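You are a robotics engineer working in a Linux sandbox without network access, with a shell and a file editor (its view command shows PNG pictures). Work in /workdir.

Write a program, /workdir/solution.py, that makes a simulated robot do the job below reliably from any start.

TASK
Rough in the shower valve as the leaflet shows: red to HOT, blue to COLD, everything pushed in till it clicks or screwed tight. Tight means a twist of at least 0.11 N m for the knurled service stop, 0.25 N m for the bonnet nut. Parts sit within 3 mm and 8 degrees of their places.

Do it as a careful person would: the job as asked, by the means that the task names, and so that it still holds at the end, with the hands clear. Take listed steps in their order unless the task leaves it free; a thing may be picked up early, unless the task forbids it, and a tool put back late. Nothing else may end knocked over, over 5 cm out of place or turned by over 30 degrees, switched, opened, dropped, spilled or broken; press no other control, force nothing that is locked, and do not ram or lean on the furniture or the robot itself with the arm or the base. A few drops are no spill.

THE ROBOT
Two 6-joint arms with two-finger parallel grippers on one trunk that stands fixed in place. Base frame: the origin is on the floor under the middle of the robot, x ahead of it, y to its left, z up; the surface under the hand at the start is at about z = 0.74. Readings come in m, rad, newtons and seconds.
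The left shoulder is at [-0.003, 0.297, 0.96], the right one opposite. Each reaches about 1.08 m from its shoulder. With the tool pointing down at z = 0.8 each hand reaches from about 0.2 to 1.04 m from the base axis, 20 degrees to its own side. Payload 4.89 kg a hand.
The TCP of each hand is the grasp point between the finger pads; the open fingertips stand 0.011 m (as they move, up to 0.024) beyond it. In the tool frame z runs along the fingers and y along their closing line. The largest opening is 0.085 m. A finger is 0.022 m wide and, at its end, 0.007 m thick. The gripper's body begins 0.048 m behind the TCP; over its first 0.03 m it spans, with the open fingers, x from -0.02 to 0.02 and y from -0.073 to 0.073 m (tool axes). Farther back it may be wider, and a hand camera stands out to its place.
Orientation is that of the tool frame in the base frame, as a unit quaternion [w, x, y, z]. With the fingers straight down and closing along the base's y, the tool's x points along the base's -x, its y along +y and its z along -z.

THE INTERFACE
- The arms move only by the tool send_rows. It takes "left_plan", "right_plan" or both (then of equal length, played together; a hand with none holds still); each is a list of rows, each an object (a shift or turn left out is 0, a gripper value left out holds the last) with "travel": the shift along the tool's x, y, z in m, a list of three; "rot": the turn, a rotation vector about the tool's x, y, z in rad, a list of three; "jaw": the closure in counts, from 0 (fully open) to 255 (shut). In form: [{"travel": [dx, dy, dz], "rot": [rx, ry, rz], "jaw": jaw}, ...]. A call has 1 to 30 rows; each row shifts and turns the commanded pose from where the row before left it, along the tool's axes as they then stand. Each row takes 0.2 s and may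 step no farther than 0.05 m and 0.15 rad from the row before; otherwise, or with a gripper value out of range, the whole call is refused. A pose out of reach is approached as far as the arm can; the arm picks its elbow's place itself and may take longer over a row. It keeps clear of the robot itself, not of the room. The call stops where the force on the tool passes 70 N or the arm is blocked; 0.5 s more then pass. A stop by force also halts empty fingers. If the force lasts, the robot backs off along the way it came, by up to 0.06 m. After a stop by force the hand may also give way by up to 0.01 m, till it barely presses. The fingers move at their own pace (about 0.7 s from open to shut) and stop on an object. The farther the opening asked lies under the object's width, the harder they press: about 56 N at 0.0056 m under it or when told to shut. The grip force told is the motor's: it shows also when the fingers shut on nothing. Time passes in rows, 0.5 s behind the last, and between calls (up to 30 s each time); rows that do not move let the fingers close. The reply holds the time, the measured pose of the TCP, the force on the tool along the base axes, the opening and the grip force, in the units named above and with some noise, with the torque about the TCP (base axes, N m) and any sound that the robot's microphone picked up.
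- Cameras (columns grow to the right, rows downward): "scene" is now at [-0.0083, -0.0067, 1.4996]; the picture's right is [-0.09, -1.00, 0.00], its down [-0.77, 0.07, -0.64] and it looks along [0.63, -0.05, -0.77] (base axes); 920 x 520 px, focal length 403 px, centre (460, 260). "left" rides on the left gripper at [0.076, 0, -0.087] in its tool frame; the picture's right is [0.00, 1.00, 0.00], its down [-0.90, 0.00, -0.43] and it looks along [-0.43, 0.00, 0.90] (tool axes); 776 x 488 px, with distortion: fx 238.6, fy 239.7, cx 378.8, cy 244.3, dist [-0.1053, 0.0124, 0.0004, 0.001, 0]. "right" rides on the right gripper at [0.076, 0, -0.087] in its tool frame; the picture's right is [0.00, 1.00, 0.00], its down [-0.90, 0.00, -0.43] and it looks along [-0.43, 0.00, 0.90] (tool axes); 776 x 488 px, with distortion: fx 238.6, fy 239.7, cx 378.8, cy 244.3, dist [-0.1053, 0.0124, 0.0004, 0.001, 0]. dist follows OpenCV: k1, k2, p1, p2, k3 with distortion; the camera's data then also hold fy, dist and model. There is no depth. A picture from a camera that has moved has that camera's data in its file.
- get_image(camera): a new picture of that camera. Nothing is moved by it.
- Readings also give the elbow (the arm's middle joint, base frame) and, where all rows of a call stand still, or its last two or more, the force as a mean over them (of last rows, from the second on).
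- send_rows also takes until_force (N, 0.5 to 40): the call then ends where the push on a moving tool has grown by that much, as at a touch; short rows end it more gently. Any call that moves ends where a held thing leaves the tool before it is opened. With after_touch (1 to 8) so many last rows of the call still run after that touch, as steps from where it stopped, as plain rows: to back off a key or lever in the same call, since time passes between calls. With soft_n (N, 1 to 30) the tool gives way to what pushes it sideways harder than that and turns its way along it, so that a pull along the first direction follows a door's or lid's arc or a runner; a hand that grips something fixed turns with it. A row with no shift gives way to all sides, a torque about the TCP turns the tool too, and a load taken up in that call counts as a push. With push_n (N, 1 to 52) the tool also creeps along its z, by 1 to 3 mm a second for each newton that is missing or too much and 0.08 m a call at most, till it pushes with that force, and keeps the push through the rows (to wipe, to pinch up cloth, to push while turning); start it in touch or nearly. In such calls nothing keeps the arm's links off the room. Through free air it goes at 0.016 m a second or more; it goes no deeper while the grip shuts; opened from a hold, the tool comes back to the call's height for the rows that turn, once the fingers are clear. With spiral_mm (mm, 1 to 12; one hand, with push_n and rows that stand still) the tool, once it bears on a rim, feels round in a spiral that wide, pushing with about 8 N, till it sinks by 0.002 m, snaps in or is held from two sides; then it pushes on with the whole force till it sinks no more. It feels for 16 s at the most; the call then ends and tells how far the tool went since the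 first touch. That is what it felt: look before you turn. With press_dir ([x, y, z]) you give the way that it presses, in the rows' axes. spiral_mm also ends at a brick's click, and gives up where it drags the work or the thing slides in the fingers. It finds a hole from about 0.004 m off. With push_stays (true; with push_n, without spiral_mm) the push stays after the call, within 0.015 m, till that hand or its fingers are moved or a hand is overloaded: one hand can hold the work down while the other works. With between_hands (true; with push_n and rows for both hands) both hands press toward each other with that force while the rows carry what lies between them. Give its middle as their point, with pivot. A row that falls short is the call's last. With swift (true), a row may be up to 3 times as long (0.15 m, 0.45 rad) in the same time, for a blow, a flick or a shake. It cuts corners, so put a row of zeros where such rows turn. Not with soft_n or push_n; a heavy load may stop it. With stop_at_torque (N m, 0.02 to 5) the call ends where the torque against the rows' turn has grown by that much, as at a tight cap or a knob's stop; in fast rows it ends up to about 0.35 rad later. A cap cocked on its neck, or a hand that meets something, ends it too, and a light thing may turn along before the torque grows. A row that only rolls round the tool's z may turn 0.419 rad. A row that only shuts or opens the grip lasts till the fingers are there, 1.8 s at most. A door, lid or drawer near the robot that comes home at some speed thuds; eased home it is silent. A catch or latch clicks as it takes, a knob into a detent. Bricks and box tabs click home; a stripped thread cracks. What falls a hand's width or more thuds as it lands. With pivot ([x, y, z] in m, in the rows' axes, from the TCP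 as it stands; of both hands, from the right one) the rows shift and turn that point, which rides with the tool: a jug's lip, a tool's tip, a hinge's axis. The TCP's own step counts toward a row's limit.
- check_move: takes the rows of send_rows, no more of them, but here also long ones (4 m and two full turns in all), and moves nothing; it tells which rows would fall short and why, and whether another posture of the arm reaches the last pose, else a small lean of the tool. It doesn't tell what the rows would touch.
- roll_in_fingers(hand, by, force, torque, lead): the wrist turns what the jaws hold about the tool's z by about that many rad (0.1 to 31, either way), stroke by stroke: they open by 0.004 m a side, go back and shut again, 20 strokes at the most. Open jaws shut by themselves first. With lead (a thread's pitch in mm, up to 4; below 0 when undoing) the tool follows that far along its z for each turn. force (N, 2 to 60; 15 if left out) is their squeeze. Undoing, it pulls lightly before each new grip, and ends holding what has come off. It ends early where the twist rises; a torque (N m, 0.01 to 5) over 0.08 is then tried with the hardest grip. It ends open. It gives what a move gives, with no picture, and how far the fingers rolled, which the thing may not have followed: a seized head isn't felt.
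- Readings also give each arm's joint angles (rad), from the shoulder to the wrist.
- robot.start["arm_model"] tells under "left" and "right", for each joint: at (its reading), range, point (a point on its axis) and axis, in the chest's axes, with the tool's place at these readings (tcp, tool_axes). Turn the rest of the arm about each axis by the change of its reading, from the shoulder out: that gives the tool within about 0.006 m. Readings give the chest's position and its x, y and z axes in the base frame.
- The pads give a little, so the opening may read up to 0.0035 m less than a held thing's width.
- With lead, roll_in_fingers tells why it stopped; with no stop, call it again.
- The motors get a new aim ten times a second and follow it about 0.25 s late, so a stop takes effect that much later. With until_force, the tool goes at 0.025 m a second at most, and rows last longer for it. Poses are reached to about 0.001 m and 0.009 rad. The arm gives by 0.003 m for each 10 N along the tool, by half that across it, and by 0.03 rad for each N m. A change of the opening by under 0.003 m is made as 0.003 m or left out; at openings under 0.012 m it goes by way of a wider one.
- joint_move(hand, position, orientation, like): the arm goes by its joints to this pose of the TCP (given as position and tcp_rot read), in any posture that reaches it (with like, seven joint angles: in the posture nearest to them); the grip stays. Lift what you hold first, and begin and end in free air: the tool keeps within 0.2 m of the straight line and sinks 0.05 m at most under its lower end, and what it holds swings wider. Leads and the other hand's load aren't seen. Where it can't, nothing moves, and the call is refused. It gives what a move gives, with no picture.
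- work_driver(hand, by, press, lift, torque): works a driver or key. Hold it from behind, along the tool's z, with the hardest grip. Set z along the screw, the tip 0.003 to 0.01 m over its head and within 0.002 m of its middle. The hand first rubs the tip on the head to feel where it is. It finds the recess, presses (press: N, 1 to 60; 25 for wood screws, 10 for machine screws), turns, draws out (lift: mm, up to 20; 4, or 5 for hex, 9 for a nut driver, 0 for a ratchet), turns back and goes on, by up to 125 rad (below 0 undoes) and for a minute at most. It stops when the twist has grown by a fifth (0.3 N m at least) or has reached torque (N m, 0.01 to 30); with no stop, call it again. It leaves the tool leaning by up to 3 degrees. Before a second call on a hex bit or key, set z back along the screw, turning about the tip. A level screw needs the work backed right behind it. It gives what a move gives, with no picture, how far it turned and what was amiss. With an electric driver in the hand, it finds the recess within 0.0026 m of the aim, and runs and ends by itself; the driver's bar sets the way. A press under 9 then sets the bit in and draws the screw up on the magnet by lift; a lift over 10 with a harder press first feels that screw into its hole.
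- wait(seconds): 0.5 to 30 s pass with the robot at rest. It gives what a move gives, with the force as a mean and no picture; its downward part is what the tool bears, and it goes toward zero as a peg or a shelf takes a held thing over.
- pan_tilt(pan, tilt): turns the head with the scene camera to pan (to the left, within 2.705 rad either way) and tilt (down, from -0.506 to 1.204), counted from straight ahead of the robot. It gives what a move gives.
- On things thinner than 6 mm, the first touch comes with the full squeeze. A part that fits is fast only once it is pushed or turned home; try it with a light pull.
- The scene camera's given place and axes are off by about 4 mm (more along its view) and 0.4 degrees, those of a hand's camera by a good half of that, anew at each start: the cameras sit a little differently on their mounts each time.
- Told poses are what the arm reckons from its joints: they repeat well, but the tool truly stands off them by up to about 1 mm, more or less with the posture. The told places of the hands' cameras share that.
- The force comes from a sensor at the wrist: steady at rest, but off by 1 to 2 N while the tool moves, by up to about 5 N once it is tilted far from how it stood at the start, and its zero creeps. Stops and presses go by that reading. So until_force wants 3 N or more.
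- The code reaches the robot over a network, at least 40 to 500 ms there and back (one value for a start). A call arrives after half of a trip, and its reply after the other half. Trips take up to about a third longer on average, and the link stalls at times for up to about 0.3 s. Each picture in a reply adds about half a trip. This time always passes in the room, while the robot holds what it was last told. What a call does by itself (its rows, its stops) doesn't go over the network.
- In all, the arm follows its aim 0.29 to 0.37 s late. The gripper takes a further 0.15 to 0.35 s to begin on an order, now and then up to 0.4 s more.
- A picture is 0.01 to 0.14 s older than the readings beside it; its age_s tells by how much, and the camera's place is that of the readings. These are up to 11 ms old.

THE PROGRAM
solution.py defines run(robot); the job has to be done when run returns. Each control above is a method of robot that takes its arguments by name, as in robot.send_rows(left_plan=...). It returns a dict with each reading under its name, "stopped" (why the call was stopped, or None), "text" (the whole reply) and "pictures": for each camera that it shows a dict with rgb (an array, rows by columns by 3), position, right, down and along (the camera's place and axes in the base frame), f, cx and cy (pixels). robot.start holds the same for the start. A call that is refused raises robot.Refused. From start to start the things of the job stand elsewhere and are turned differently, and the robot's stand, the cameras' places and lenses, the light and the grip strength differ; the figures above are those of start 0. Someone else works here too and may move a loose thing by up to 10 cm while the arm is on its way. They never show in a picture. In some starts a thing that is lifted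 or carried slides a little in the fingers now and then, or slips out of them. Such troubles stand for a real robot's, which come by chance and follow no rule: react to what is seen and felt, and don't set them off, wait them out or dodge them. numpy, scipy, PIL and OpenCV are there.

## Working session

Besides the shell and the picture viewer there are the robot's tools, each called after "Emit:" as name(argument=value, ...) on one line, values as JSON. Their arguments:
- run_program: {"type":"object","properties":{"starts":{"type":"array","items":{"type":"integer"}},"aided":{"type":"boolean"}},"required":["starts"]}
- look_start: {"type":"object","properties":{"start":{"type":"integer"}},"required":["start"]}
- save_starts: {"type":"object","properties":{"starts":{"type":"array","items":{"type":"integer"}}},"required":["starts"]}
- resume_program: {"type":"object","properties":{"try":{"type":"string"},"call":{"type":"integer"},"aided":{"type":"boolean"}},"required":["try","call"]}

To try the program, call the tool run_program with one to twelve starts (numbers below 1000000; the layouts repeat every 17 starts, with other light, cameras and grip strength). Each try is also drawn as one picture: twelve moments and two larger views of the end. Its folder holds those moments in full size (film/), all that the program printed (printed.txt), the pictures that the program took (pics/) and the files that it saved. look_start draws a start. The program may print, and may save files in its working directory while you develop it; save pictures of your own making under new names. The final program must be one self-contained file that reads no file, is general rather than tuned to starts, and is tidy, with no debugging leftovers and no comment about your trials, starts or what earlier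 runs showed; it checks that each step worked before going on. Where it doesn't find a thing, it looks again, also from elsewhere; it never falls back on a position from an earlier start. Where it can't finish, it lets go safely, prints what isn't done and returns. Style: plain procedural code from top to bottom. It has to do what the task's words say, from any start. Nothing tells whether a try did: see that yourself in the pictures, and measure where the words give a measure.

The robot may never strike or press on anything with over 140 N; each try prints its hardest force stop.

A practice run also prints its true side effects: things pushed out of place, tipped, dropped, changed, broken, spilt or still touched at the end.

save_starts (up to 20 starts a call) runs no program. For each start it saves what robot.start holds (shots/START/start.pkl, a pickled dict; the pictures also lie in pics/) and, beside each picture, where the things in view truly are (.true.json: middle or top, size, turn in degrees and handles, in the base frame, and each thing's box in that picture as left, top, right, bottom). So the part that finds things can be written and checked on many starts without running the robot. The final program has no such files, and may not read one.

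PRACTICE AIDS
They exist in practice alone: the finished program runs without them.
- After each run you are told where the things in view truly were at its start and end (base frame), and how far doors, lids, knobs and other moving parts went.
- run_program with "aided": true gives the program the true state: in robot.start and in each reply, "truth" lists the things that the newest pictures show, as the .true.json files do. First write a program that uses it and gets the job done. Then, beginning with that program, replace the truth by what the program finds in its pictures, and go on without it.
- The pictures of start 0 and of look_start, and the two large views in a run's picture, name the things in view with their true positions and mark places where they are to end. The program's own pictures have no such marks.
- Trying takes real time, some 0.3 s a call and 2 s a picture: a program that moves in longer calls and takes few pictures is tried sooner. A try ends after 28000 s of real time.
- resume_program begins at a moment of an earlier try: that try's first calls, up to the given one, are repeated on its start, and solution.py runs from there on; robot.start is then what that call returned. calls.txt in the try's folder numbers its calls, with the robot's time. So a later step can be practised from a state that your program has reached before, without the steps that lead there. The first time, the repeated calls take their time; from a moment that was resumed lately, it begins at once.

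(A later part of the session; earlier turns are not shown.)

```bash
cd /workdir && ls && wc -l src/*.py && cat src/1_base.py
```

```text
mk.sh
pics
runs
shots
solution.py
src
start0
w
  301 src/1_base.py
  124 src/2_arm.py
  203 src/3_plan.py
  500 src/4_see.py
  174 src/5_grasp.py
  442 src/6_work.py
 1744 total
"""Roughs in a shower valve, step by step as its leaflet shows.

The head camera finds the valve and the leaflet. Each hand camera then measures
the valve and its own mount, and looks over the bench for the parts. Every part
is measured from near by, gripped, looked at in the fingers, fitted by feel and
checked.

Poses are 4 x 4 matrices in metres. Shapes are listed in millimetres.
The valve's frame stands on the bench under the bore: x to HOT, y to the labels.
A part's z runs along its axis, from the end that goes on first.
"""
import itertools
import math

import cv2
import numpy as np
from scipy.spatial import cKDTree
from scipy.spatial.transform import Rotation

MM = 0.001
DEG = math.pi / 180
BENCH = 0.74
LEAFLET_LEAN = 0.564
HOVER = 70  # millimetres before a grip, for the last look
UNTOLD, FAINT, SURE = 0.35, 0.45, 0.62  # scores of a sighting
ASPECT = 5 * DEG
X, Y, Z = np.eye(3)
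HANDS = ("left", "right")
SIDE = {"left": 1, "right": -1}
OTHER = {"left": "right", "right": "left"}

# How each paint differs from the bench (see tone): brightness, redness and yellowness,
# then the range of its colour's strength and the range of its brightness.
PAINTS = {
    "bench": (0, 0.001, 0.002, -0.08, 0.12, -0.6, 0.35),
    "board": (0.1, 0.15, 0.07, 0.08, 0.5, -3, 3),
    "pine": (0.23, 0.04, 0.05, 0.0, 0.3, 0.12, 3),
    "print": (0.5, -0.1, -0.2, 0.09, 0.55, -3, 3),
    "brass": (0, 0.12, 0.5, 0.22, 3, -3, 3),
    "bore": (-1.1, 0.15, 0.5, 0.2, 3, -3, -0.6),
    "cream": (0.5, -0.05, 0.1, 0.0, 0.4, 0, 3),
    "red": (-0.3, 0.86, -0.13, 0.35, 3, -3, 3),
    "blue": (-0.15, -0.48, -0.7, 0.46, 3, -3, 3),
    "green": (-0.3, -0.72, 0.21, 0.25, 3, -3, 3),
    "copper": (-0.4, 0.45, 0.25, 0.27, 3, -3, 3),
    "orange": (-0.2, 0.57, 0.44, 0.36, 3, -3, 3),
    "white": (0.4, -0.11, -0.2, 0.1, 0.55, -0.35, 3),
    "steel": (0, -0.08, -0.19, 0.09, 0.55, -3, 3),
    "black": (-0.67, -0.12, -0.24, 0.12, 0.55, -3, -0.15),
    "dark": (-1.6, 0.01, 0.01, -1, 3, -9, -0.5),
}
PAINT = {name: index for index, name in enumerate(PAINTS)}
TONE = np.array(list(PAINTS.values()))[:, :3]

# Outlines of turned shapes: (along the axis, radius, paint of the face that leads there).
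PROFILES = {
    "stop": [(0, 0, ""), (0, 5, "brass"), (1, 6, "brass"), (13, 6, "brass"), (13, 10.8, "steel"),
             (28, 10.8, "steel"), (29, 9.8, "steel"), (29, 0, "steel")],
    "cartridge": [(0, 0, ""), (0, 18, "white"), (41, 18, "white"), (41, 12, "white"), (54, 12, "white"),
                  (54, 5, "white"), (80, 5, "brass"), (80, 0, "brass")],
    "nut": [(13, 12.7, ""), (13, 23, "bore"), (0, 23, "bore"), (0, 27, "brass"), (17, 27, "brass"),
            (17, 12.7, "brass"), (13, 12.7, "bore")],
    "ring": [(1, 5.2, ""), (0, 6.5, "green"), (0, 12, "green"), (16, 12, "green"), (16, 6.5, "green"),
             (15, 5.2, "green"), (1, 5.2, "dark")],
    "tail": [(0, 0, ""), (0, 5.3, "brass"), (1, 6.3, "brass"), (16, 6.3, "brass"), (16, 8, "own"),
             (19.5, 8, "own"), (27, 8, "copper"), (105.5, 8, "own"), (106, 0, "own")],
    "cap": [(18, 0, ""), (18, 8.3, "dark"), (2, 8.3, "dark"), (0, 10, "white"), (0, 12.4, "white"),
            (5, 12.4, "white"), (26, 12.4, "own"), (28, 10.4, "own"), (28, 0, "own")],
    "plug": [(0, 0, ""), (0, 5.3, "brass"), (1, 6.3, "brass"), (16, 6.3, "brass"), (16, 12, "orange"),
             (39, 12, "orange"), (40, 11, "orange"), (40, 0, "orange")],
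    "riser": [(0, 0, ""), (0, 5.3, "brass"), (1, 6.3, "brass"), (16, 6.3, "brass"), (16, 7.9, "copper"),
              (103, 7.9, "copper"), (113, 1.5, "copper"), (113, 0, "copper")],
    "guard": [(0, 0, ""), (0, 45, "black"), (2, 45, "black"), (2, 32, "black"), (19.5, 32, "black"),
              (19.5, 19, "black"), (56.5, 19, "black"), (56.5, 0, "black")],
}

# ways: how it can rest, the usual way first (see resting); grips: places on its axis for the pads;
# width: the opening that holds it; bare: the fingertips keep this far above the foot of an upright part;
# free, entered: this far from home it is clear of the valve, or past every rim;
# straddle: the opening for pressing on its far end, which lies at top; twist: in N m, for a screwed part.
KINDS = {
    "stop": dict(ways=(0, -1), grips=(24.5, 20, 0), width=21.2, bare=15, free=14, entered=7, straddle=0, top=29, twist=0.22),
    "cartridge": dict(ways=(1, 0), grips=(50,), width=23.6, bare=43, free=38, entered=34, straddle=0, top=80, twist=0),
    "nut": dict(ways=(1, 0, -1), grips=(11,), width=53.6, bare=3.5, free=50, entered=7, straddle=32, top=17, twist=0.4),
    "ring": dict(ways=(1, 0, -1), grips=(11,), width=23.8, bare=3.5, free=26, entered=22, straddle=13, top=16, twist=0),
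    "tail": dict(ways=(0,), grips=(46, 36, 62, 80), width=15.4, bare=20, free=16, entered=12, straddle=0, top=106, twist=0),
    "cap": dict(ways=(0, 1, -1), grips=(15, 8, 22), width=23.9, bare=6, free=18, entered=14, straddle=0, top=28, twist=0),
    "plug": dict(ways=(0, -1), grips=(32, 24, 3), width=23.2, bare=20, free=16, entered=12, straddle=0, top=40, twist=0),
    "riser": dict(ways=(0,), grips=(46, 36, 62, 80), width=15.2, bare=20, free=16, entered=12, straddle=0, top=113, twist=0),
    "guard": dict(ways=(1, 0, -1), grips=(44,), width=37.5, bare=30, free=50, entered=8, straddle=0, top=56.5, twist=0),
}

# The leaflet's order: name, kind, own paint, and the part's first end and axis when it is home.
STEPS = [
    ("service stop at COLD", "stop", "steel", (-60, 0, 54), Z),
    ("service stop at HOT", "stop", "steel", (60, 0, 54), Z),
    ("valve cartridge", "cartridge", "white", (0, 0, 40), Z),
    ("bonnet nut", "nut", "brass", (0, 0, 70), Z),
    ("limit ring", "ring", "green", (0, 0, 94), Z),
    ("red supply tail", "tail", "red", (86, 0, 42), X),
    ("blue supply tail", "tail", "blue", (-86, 0, 42), -X),
    ("blue test cap", "cap", "blue", (-174, 0, 42), -X),
    ("red test cap", "cap", "red", (174, 0, 42), X),
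    ("blanking plug", "plug", "orange", (0, 40, 42), Y),
    ("copper riser", "riser", "copper", (0, -40, 42), -Y),
    ("plaster guard", "guard", "black", (0, 0, 70), Z),
]

# What is known at present: the robot, its last readings and aims, the valve, the parts, the other things.
now = {}


# ---------------------------------------------------------------- poses and shapes

def unit(v):
    v = np.asarray(v, float)
    return v / (np.linalg.norm(v, axis=-1, keepdims=True) + 1e-12)


def level(angle):
    return np.array([math.cos(angle), math.sin(angle), 0.0])


def heading_of(v):
    return math.atan2(v[1], v[0])


def turn(rotvec):
    return cv2.Rodrigues(np.asarray(rotvec, float))[0]


def rotvec_of(axes):
    return Rotation.from_matrix(axes).as_rotvec()


def pose(place=(0, 0, 0), axes=np.eye(3)):
    T = np.eye(4)
    T[:3, :3], T[:3, 3] = axes, place
    return T


def inverse(T):
    return pose(-T[:3, 3] @ T[:3, :3], T[:3, :3].T)


def shifted(T, by):
    return pose(T[:3, 3] + by, T[:3, :3])


def rolled(T, angle):
    return T @ pose(axes=turn(angle * Z))


def placed(T, points):
    return np.asarray(points) @ T[:3, :3].T + T[:3, 3]


def axes_along(z, y):
    z = unit(z)
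    x = unit(np.cross(y, z))
    return np.column_stack([x, np.cross(z, x), z])


def pointing_down(heading, tilt=0.0):
    """Tool axes with the camera behind; a positive tilt swings the fingers toward the heading."""
    return axes_along(math.sin(tilt) * level(heading) - math.cos(tilt) * Z, level(heading + 90 * DEG))


def lean_of(T):
    return math.acos(min(1.0, -T[2, 2]))


def turned(profile, origin=(0, 0, 0), axis=Z, own=None):
    """The cone faces of a turned shape, a row each: origin, axis, start, radius, their changes, paint."""
    return np.array([[*np.multiply(origin, MM), *axis, s0 * MM, r0 * MM, (s1 - s0 or 0.01) * MM, (r1 - r0) * MM,
                      PAINT[own if paint == "own" else paint]]
                     for (s0, r0, _), (s1, r1, paint) in zip(profile, profile[1:])])


def valve_faces():
    faces = [turned([(18, 22.5, ""), (78, 22.5, "brass"), (78, 20, "brass"), (76.7, 18.4, "brass"),
                     (40, 18.4, "bore"), (40, 0, "bore")])]
    for x in (-60, 60):
        faces.append(turned([(18, 12.3, ""), (67.4, 12.3, "brass"), (67.4, 8, "brass"), (65.7, 6.5, "brass"),
                             (52, 6.5, "bore"), (52, 0, "bore")], (x, 0, 0)))
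    for axis, end in ((X, 102), (-X, 102), (Y, 56), (-Y, 56)):
        faces.append(turned([(20, 10.3, ""), (end - 22, 10.3, "brass"), (end - 22, 13, "brass"),
                             (end - 4, 13, "brass"), (end - 4, 12.5, "brass"), (end, 12.5, "cream"),
                             (end, 8.3, "cream"), (end - 1.9, 6.7, "cream"), (end - 17, 6.7, "bore"),
                             (end - 17, 0, "bore")], (0, 0, 42), axis))
    return np.vstack(faces)


def skin(faces, step=3 * MM):
    """Points all over a turned shape, and their paints."""
    points, coat = [], []
    for face in faces:
        s0, r0, ds, dr = face[6:10]
        frame = pose(face[:3], axes_along(face[3:6], (1, 1, 1)))
        for k in np.linspace(0, 1, int(math.hypot(ds, dr) / step) + 2):
            r = r0 + k * dr
            a = np.linspace(0, 2 * math.pi, int(2 * math.pi * r / step) + 1, endpoint=False)
            points.append(placed(frame, np.column_stack([r * np.cos(a), r * np.sin(a), 0 * a + s0 + k * ds])))
            coat += [face[10]] * len(a)
    return np.vstack(points), np.array(coat)


def sheet(corner, side_a, side_b, step):
    """Points all over a rectangle that is given in millimetres."""
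    a, b = (np.linspace(0, 1, int(np.linalg.norm(side) / step) + 2)[:, None] * side for side in (side_a, side_b))
    return (corner + a[:, None] + b[None]).reshape(-1, 3) * MM


def slab(length, width, height, step):
    """Points all over the top and sides of a box that stands centred on the bench."""
    a, b, up = length * X, width * Y, height * Z
    corner = -(a + b) / 2
    return np.vstack([sheet(corner + up, a, b, step), sheet(corner, a, up, step), sheet(corner + b, a, up, step),
                      sheet(corner, b, up, step), sheet(corner + a, b, up, step)])


def leaflet_skin(margin):
    return sheet((-210 - margin, margin, 0), (420 + 2 * margin) * X, 275 * (Z - LEAFLET_LEAN * Y), 5)


def valve_skin():
    """Points all over the valve and its board, and their paints."""
    (points, coat), board = skin(valve_faces()), slab(220, 140, 18, 3)
    x, y, _ = board.T / MM
    label = np.where(x > 0, PAINT["red"], PAINT["blue"])
    on_label = (abs(abs(x) - 60) < 24) & (abs(y - 46) < 11.5)
    return np.vstack([points, board]), np.append(coat, np.where(on_label, label, PAINT["board"]))


def cast(faces, eye, rays):
    """For each unit ray from eye, the face that it meets first (-1 for none) and how far off that is."""
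    w, axis = eye - faces[:, :3], faces[:, 3:6]
    s0, r0, ds, dr = faces[:, 6:10].T
    along, slope = (w * axis).sum(1), rays @ axis.T
    m = r0 * ds + (along - s0) * dr
    a = ds ** 2 * (1 - slope ** 2) - (dr * slope) ** 2
    b = ds ** 2 * (rays @ w.T - along * slope) - m * dr * slope
    c = ds ** 2 * ((w * w).sum(1) - along ** 2) - m * m
    with np.errstate(all="ignore"):
        root = np.sqrt(b * b - a * c)
        t = np.stack([(-b - root) / a, (-b + root) / a])
        share = (along + t * slope - s0) / ds
        t = np.where((share >= 0) & (share <= 1) & (t > 0), t, 9).min(0)
    return np.where(t.min(1) < 9, t.argmin(1), -1), t.min(1)


def aspects(part):
    """How the part looks from each angle to its axis, for each of its paints.

    Gives points from its middle, half of them on the paint and half just beside it, and the paint's weight.
    """
    centre, pitch = Z * part["length"] / 2, math.sqrt(2 * part["length"] * part["radius"]) / 20
    half = int(math.hypot(part["length"] / 2, part["radius"]) / pitch) + 6
    steps = np.arange(-half, half + 1) * pitch
    order = np.random.default_rng(0).permutation(len(steps) ** 2)
    spots, weights = [], []
    for angle in np.arange(0, 3.15, ASPECT):
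        sight = np.array([math.sin(angle), 0, math.cos(angle)])
        rays = unit(placed(pose(-0.22 * sight, axes_along(sight, Y)), np.stack(np.meshgrid(steps, steps, 0), -1).reshape(-1, 3)))
        face, far = cast(part["faces"], centre + 0.22 * sight, rays)
        points = 0.22 * sight + rays * np.where(face < 0, 0.22, far)[:, None]
        drawing = np.append(part["faces"][:, 10], 0)[face].reshape(len(steps), -1)
        for paint in part["paints"]:
            on = (drawing == PAINT[paint]).astype(np.uint8)
            beside = (cv2.dilate(on, np.ones((7, 7))) - cv2.dilate(on, np.ones((3, 3)))) * (drawing != PAINT["bore"])
            spots += [points[np.resize(order[mask.ravel()[order] > 0], 48)] for mask in (on, beside)]
            weights.append(math.sqrt(on.sum()))
    return np.reshape(spots, (-1, len(part["paints"]), 96, 3)), np.reshape(weights, (-1, len(part["paints"])))


def new_part(name, kind, own, home, axis):
    faces = turned(PROFILES[kind], own=own)
    paints = [paint for paint in PAINT if PAINT[paint] in faces[:, 10] and paint not in ("bore", "dark")]
    part = dict(KINDS[kind], name=name, kind=kind, own=own, faces=faces, paints=paints,
                length=max(p[0] for p in PROFILES[kind]) * MM, radius=max(p[1] for p in PROFILES[kind]) * MM,
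                home=pose(np.multiply(home, MM), axes_along(axis, -Y if axis[2] else Z)),
                pose=None, score=0, troubles=0, tumbled=False, on_valve=False, done=False)
    part["skin"], part["coat"] = skin(faces)
    part["spots"], part["weights"] = aspects(part)
    return part


def middle(part, T):
    return placed(T, Z * part["length"] / 2)


def lies(T):
    return abs(T[2, 2]) < 0.7


def resting(part, place, heading, way):
    """The part on the bench with its middle over place: upright (way 1), lying (0) or upside down (-1)."""
    axes = axes_along(way * Z, level(heading)) if way else axes_along(level(heading), Z)
    height = part["length"] / 2 if way else part["radius"] - 0.3 * MM
    return pose(np.array([place[0], place[1], BENCH + height]) - axes[:, 2] * part["length"] / 2, axes)
```

```bash
cd /workdir && ls src w && cat src/2_*.py src/3_plan.py
```

```text
src:
1_base.py
2_arm.py
3_plan.py
4_see.py
5_grasp.py
6_work.py

w:
a.png
cal.py
cal003.npy
cal003b.npy
cals.pkl
cm.py
cm2.py
cols.pkl
data.py
dev_collect.py
dev_drop.py
dev_log.py
ed.py
fit.py
geo.py
geo2.py
h0.pkl
h1.pkl
heldstat.py
i1.pkl
i2.pkl
lg.sh
lib0.py
m.py
o1
o1.txt
o2
o2.txt
off.py
roof.py
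scenes0.png
scenes1.png
scenes2.png
src_015
t1.py
t10.py
t11.py
t12.py
t13.py
t13b.py
t14.py
t2.py
t3.py
t4.py
t5.py
t6.py
t7.py
t8.py
t9.py
tab.py
tri.py
v.py

# ---------------------------------------------------------------- the arms

def learn_arm(start):
    """Reads the links' lengths off the left arm's model; the right arm is its mirror image."""
    model = start["arm_model"]["left"]
    point, axis = np.array(model["point"]), np.array(model["axis"])
    upper, fore = np.linalg.norm(np.cross(point[3:5] - point[2:4], axis[1]), axis=1)
    now["arm"] = dict(base=point[0] + start["chest position"], upper=upper, fore=fore,
                      offset=(point[0] - point[5]) @ axis[1], wrist=(point[6] - point[5]) @ axis[5],
                      tool=(point[5] - model["tcp"]) @ axis[6])


def mirrored(hand, T):
    flip = np.array([1, SIDE[hand], 1, 1])
    return T * flip * flip[:, None]


def joints_for(hand, T):
    """The six joint angles for a tool pose, elbow up, as for the left arm; None if out of range."""
    arm = now["arm"]
    T = mirrored(hand, T)
    x, y, z = T[:3, :3].T
    p = T[:3, 3] - arm["tool"] * z - arm["base"]
    away = math.hypot(p[0], p[1])
    if away < 0.19:
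        return None
    swing = heading_of(p) + math.asin(arm["offset"] / away)
    out = level(swing)
    pitch = math.atan2(-z @ out, -z[2])
    link = math.cos(pitch) * out - math.sin(pitch) * Z
    p = p - arm["wrist"] * link
    cosine = ((p @ out) ** 2 + p[2] ** 2 - arm["upper"] ** 2 - arm["fore"] ** 2) / (2 * arm["upper"] * arm["fore"])
    if abs(cosine) > 1:
        return None
    elbow = math.acos(cosine)
    shoulder = math.atan2(p @ out, p[2]) - math.atan2(arm["fore"] * math.sin(elbow), arm["upper"] + arm["fore"] * cosine)
    return np.array([-swing, shoulder, elbow, shoulder + elbow - pitch, math.acos(-z @ level(swing + 90 * DEG)),
                     math.atan2(-link @ y, -link @ x)])


def arm_at(hand, q):
    """The tool pose at these joint angles, and the arm's corners from the shoulder to the wrist."""
    arm = now["arm"]
    out, side = level(-q[0]), level(90 * DEG - q[0])
    pitch = q[1] + q[2] - q[3]
    link = math.cos(pitch) * out - math.sin(pitch) * Z
    z = -math.sin(q[4]) * (math.sin(pitch) * out + math.cos(pitch) * Z) - math.cos(q[4]) * side
    elbow = arm["base"] + arm["upper"] * (math.sin(q[1]) * out + math.cos(q[1]) * Z)
    end = elbow + arm["fore"] * (math.sin(q[1] + q[2]) * out + math.cos(q[1] + q[2]) * Z)
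    aside = -arm["offset"] * side
    corners = np.array([arm["base"] + aside, elbow + aside, elbow, end, end + aside, end + aside + arm["wrist"] * link])
    T = rolled(pose(corners[-1] + arm["tool"] * z, np.column_stack([-link, np.cross(link, z), z])), -q[5])
    return mirrored(hand, T), corners * (1, SIDE[hand], 1)


def call(control, **arguments):
    reply = getattr(now["robot"], control)(**arguments)
    if "left_position" in reply:
        now["readings"] = reply
    now["snaps"] += any(line.startswith("heard") and ("snap" in line or "click" in line)
                        for line in reply["text"].splitlines())
    return reply


def tool(hand):
    w, x, y, z = now["readings"][hand + "_tcp_rot"]
    return pose(now["readings"][hand + "_position"], Rotation.from_quat([x, y, z, w]).as_matrix())


def force(hand):
    return np.array(now["readings"][hand + "_contact_force"])


def opening(hand):
    return now["readings"][hand + "_gripper_width"] / MM


def finger_reach(width):
    """How far the fingertips stand beyond the TCP at an opening, both in millimetres."""
    return float(np.interp(width, [0, 11, 25, 45, 65, 85], [23.5, 23.7, 23.1, 21.2, 17.0, 10.5]))


def set_fingers(hand, width):
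    jaw = int(np.clip(round((85.3 - width) / 0.335), 0, 255))
    call("send_rows", **{hand + "_plan": [{"jaw": jaw}]})


def between(A, B, step, spin=0.14):
    """Poses on the straight way from A (left out) to B."""
    shift, rotvec = B[:3, 3] - A[:3, 3], rotvec_of(A[:3, :3].T @ B[:3, :3])
    n = max(1, math.ceil(np.linalg.norm(shift) / step), math.ceil(np.linalg.norm(rotvec) / spin))
    return [pose(A[:3, 3] + shift * k / n, A[:3, :3] @ turn(rotvec * k / n)) for k in range(1, n + 1)]


def move(hand, way, step=0.045, **options):
    """Moves through the poses of way, and tells whether it got to their end."""
    poses = [now["aim"][hand]]
    for T in way:
        poses += between(poses[-1], T, step)
    changes = [inverse(A) @ B for A, B in zip(poses, poses[1:])]
    rows = [{"travel": D[:3, 3].tolist(), "rot": rotvec_of(D[:3, :3]).tolist()} for D in changes]
    for first in range(0, len(rows), 30):
        reply = call("send_rows", **{hand + "_plan": rows[first:first + 30]}, **options)
        if reply["stopped"] or "out of reach" in reply["text"]:
            now["aim"][hand] = tool(hand)
            return False
    now["aim"][hand] = poses[-1]
    return True


def settle(hand, T, point=(0, 0, 0)):
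    """In free air, trims the pose until the given point of the tool is where T wants it."""
    for _ in range(3):
        miss = placed(T, point) - placed(tool(hand), point)
        twist = rotvec_of(tool(hand)[:3, :3].T @ T[:3, :3])
        if np.linalg.norm(twist) > 0.013:
            now["aim"][hand] = tool(hand)
        elif abs(miss).max() > 0.65 * MM:
            now["aim"][hand] = shifted(T, -np.round(miss / MM) * MM)
        else:
            return
        move(hand, [T])


# ---------------------------------------------------------------- free space and ways through it

def hand_balls(width):
    """Balls (x, y, z, radius) that fill the gripper, its camera and the wrist, in the tool's frame."""
    tip, pad = finger_reach(width), width / 2
    finger = [(x, pad + 3.5, tip - back, 3.5) for x in (-7.5, 0, 7.5) for back in (3.5, 10, 17)]
    for x in (-1, 1):
        finger += [(5 * x, pad + 8, tip - 27, 8), (6 * x, pad + 16, tip - 43, 13), (8 * x, pad + 23, tip - 55, 13),
                   (8 * x, pad / 2 + 42, -62, 15), (8 * x, 60, -85, 15)]
    finger.append((0, 20, -72, 24))
    body = [(0, 0, -100, 41), (0, 0, -140, 44), (0, 0, -190, 48), (0, 0, -255, 62), (50, 0, -112, 26), (81, 0, -98, 31)]
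    return np.vstack([finger, np.multiply(finger, (1, -1, 1, 1)), body]) * MM


def part_balls(part, grip):
    """Balls along a held part, in the tool's frame."""
    along = np.linspace(0, part["length"], int(part["length"] / 0.012) + 2)
    radii = [max(np.hypot(*part["skin"][abs(part["skin"][:, 2] - s) < 0.006, :2].T)) for s in along]
    return np.column_stack([placed(grip, along[:, None] * Z), radii])


def surroundings(hand, without=None):
    """A search tree over the surfaces of everything that is known to stand on the bench."""
    clouds = [placed(now["valve"][hand], now["valve skin"])]
    clouds += [placed(T, points) for T, points in now["things"].values()]
    clouds += [placed(part["pose"], part["skin"]) for part in now["parts"]
               if part is not without and part["pose"] is not None]
    return cKDTree(np.vstack(clouds))


def posture(hand, T):
    """The joint angles for T if they are well within range and keep off the robot, bench and roof; else None."""
    q = joints_for(hand, T)
    if q is None or not (0.22 < q[2] < 2.66 and -1 < q[3] < 4.6 and 0.4 < q[4] < 2.74 and abs(q[5]) < 2.98):
        return None
    corners = arm_at(hand, q)[1]
    wrist = corners[3:]
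    low = np.vstack([wrist - 0.04 * Z, placed(T, [(0, 0, 0), (0.081, 0, -0.098)])])
    under_roof = placed(inverse(now["valve"][hand]), corners) @ (0, 1, -0.9) > -0.80
    own_base = np.hypot(*(wrist - now["arm"]["base"] * (1, SIDE[hand], 1))[:, :2].T).min()
    links = np.vstack([wrist, low[-2:], (corners[2] + corners[3]) / 2])
    other_arm = np.linalg.norm(links[:, None] - now["parked arm"][OTHER[hand]], axis=2).min()
    if (own_base < 0.14 or other_arm < 0.17 or wrist[:, 2].min() < BENCH + 0.095 or not under_roof.all()
            or ((low[:, 0] < 0.25) & (low[:, 2] < 0.86)).any()):
        return None
    return q


def clearance(hand, T, balls, tree):
    """The least gap between the hand or wrist and the surroundings; below zero if the arm can't go there."""
    q = posture(hand, T)
    if q is None:
        return -1
    centres = np.vstack([placed(T, balls[:, :3]), arm_at(hand, q)[1][3:5]])
    radii = np.append(balls[:, 3], (0.065, 0.065))
    camera = placed(T, (0.081, 0, -0.098))[2] - 0.034 - BENCH
    if (centres[:, 2] - radii).min() < now["valve"][hand][2, 3] + MM:
        return -1
    return min((tree.query(centres, distance_upper_bound=0.09)[0] - radii).min(), camera, 0.025)


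def strain(hand, poses, width, tree, gap):
    """How awkward it is to work in these poses; infinite if one is out of reach or leaves less than gap."""
    worst = 0.0
    balls = hand_balls(width)
    for T in poses:
        q, room = joints_for(hand, T), clearance(hand, T, balls, tree)
        if room < gap:
            return math.inf
        worst = max(worst, 2 * max(0, 0.55 - q[2]) + 2 * max(0, q[2] - 2.5) + max(0, abs(q[5]) - 2.6)
                    + 0.03 * abs(q[5]) + 120 * max(0, 3 * gap - room))
    return worst


def raised(hand, T, height):
    """T lifted to a height, and drawn in or out as far as the arm needs for that."""
    out = unit((T[:3, 3] - now["arm"]["base"] * (1, SIDE[hand], 1)) * (1, 1, 0))
    rise = max(0.0, height - T[2, 3])
    for slope in (0, -0.2, 0.2, -0.5, 0.5):
        lifted = shifted(T, rise * (Z + slope * out))
        if posture(hand, lifted) is not None:
            return lifted
    return shifted(T, rise * Z)


def swing(hand, A, B, step=0.03):
    """Poses from A to B by way of the joints, which keeps the wrist within its range."""
    qa, qb = joints_for(hand, A), joints_for(hand, B)
    if qa is None or qb is None:
        return between(A, B, step)
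    n = max(1, math.ceil(abs(qb - qa).max() / 0.11), math.ceil(np.linalg.norm(B[:3, 3] - A[:3, 3]) / step))
    way = [arm_at(hand, qa + (qb - qa) * k / n)[0] for k in range(1, n)]
    for k, T in enumerate(way, 1):
        T[2, 3] = A[2, 3] + (B[2, 3] - A[2, 3]) * k / n
    return way + [B]


def low_way(hand, start, goal, load, tree):
    """Poses that carry a part straight from above start to above goal, no higher than it takes; or None."""
    part, grip = now["held"][hand]
    way = [start] + swing(hand, start, goal, 0.015)
    centres = np.linspace(middle(part, start @ grip), middle(part, goal @ grip), len(way))
    heights = []
    for k, (T, centre) in enumerate(zip(way, centres)):
        T = shifted(T, (centre - middle(part, T @ grip)) * (1, 1, 0))
        lowest = T[2, 3] + BENCH + 0.03 - (placed(T, load[:, :3])[:, 2] - load[:, 3]).min()
        lowest = lowest if 0 < k < len(way) - 1 else max(lowest, T[2, 3])
        way[k] = shifted(T, -T[2, 3] * Z)
        heights.append(next((height for height in lowest + np.arange(0, 0.2, 0.008)
                             if clearance(hand, shifted(way[k], height * Z), load, tree) > 0.016), None))
    if None in heights:
        return None
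    heights = np.max([heights, heights[:1] + heights[:-1], heights[1:] + heights[-1:]], axis=0)
    heights = np.minimum(np.maximum.accumulate(heights), np.maximum.accumulate(heights[::-1])[::-1])
    return [shifted(T, height * Z) for T, height in zip(way, heights)]


def way_to(hand, goal):
    """A clear way up, across and down to goal, or None."""
    start = now["aim"][hand]
    part, grip = now["held"][hand] or (None, None)
    tree = surroundings(hand, part)
    fingers = hand_balls(opening(hand))
    load = np.vstack([fingers, part_balls(part, grip)]) if part else fingers
    ways = [low_way(hand, start, goal, load, tree)] if part else []
    for height in BENCH + np.array([0.12, 0.15, 0.18, 0.21, 0.25, 0.30]):
        up = raised(hand, start, height)
        ways.append([up] + swing(hand, up, raised(hand, goal, height)))
    for way in filter(None, ways):
        upright = [T for T in between(start, way[0], 0.02) + between(goal, way[-1], 0.02)
                   if min(np.linalg.norm(T[:3, 3] - end[:3, 3]) for end in (start, goal)) > 0.02]
        if (all(clearance(hand, T, load, tree) > 0.012 for T in way[1:-1])
                and all(clearance(hand, T, fingers, tree) > 0 for T in upright)):
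            return way + [goal]
    return None


def travel(hand, goal):
    """Takes the hand to goal round whatever stands on the bench, gently if it carries a part."""
    park(OTHER[hand])
    if np.linalg.norm((tool(hand) - now["aim"][hand])[:3, 3]) > 5 * MM:
        now["aim"][hand] = tool(hand)
    step = 0.018 if now["held"][hand] else 0.045
    way = way_to(hand, goal)
    if way is None:
        way = way_to(hand, pose(placed(now["valve"][hand], (0, 0.03, 0.26)), pointing_down(0)))
        way = way_to(hand, goal) if way and move(hand, way, step) else None
    if way is None:
        raise RuntimeError("no clear way for the %s hand" % hand)
    if not move(hand, way, step):
        slipped = now["held"][hand] and opening(hand) < 5
        raise RuntimeError("it slipped out of the fingers" if slipped else "the %s hand was stopped on its way" % hand)


def parking(hand):
    angle = 60 * DEG if hand == "left" else -10 * DEG
    return pose(now["arm"]["base"] * (1, SIDE[hand], 1) + 0.36 * level(angle) + 0.09 * Z, pointing_down(angle))


def park(hand):
    goal = parking(hand)
    if np.linalg.norm(tool(hand)[:3, 3] - goal[:3, 3]) > 0.02:
        up = raised(hand, now["aim"][hand], BENCH + 0.25)
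        move(hand, way_to(hand, goal) or [up] + swing(hand, up, goal))


def viewpoints(hand, target, distance):
    """Free tool poses whose camera has target in clear view, each with the direction it looks in."""
    tree = surroundings(hand)
    sight = unit((-0.15, 0, 1))
    found = []
    for heading, tilt in itertools.product(range(0, 360, 30), (0, -20, 20, -35, 35, -50)):
        axes = pointing_down(heading * DEG, tilt * DEG)
        T = pose(target - axes @ (np.array([0.076, 0, -0.087]) + distance * sight), axes)
        if T[2, 3] > BENCH + 0.055 and strain(hand, [T], opening(hand), tree, 0.012) < math.inf:
            found.append((T, axes @ sight))
    return found


def best_view(hand, target, distance):
    """The viewpoint that looks most nearly straight down on target, with its cost; None if there is none."""
    wrist = SIDE[hand] * now["readings"][hand + "_joint angles"][6]
    for farther in (0, 0.04, 0.09):
        views = [(math.acos(-sight[2]) + 0.04 * abs(joints_for(hand, T)[5] - wrist) + 3 * farther, T)
                 for T, sight in viewpoints(hand, target, distance + farther)]
        if views:
            return min(views, key=lambda view: view[0])
    return None


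def varied_views(hand, target, distance, count):
    """Viewpoints that differ from each other as much as they can."""
    views = []
    for farther in (0, 0.05, 0.12):
        if len(views) < 3 * count:
            views += [T for T, sight in viewpoints(hand, target, distance + farther)
                      if lean_of(T) < 40 * DEG or farther]
    chosen = sorted(views, key=lean_of)[:1]
    while views and len(chosen) < count:
        chosen.append(max(views, key=lambda T: min(np.linalg.norm(T[:3, :3] - C[:3, :3]) for C in chosen)))
    return sorted(chosen, key=lambda T: joints_for(hand, T)[5])
```

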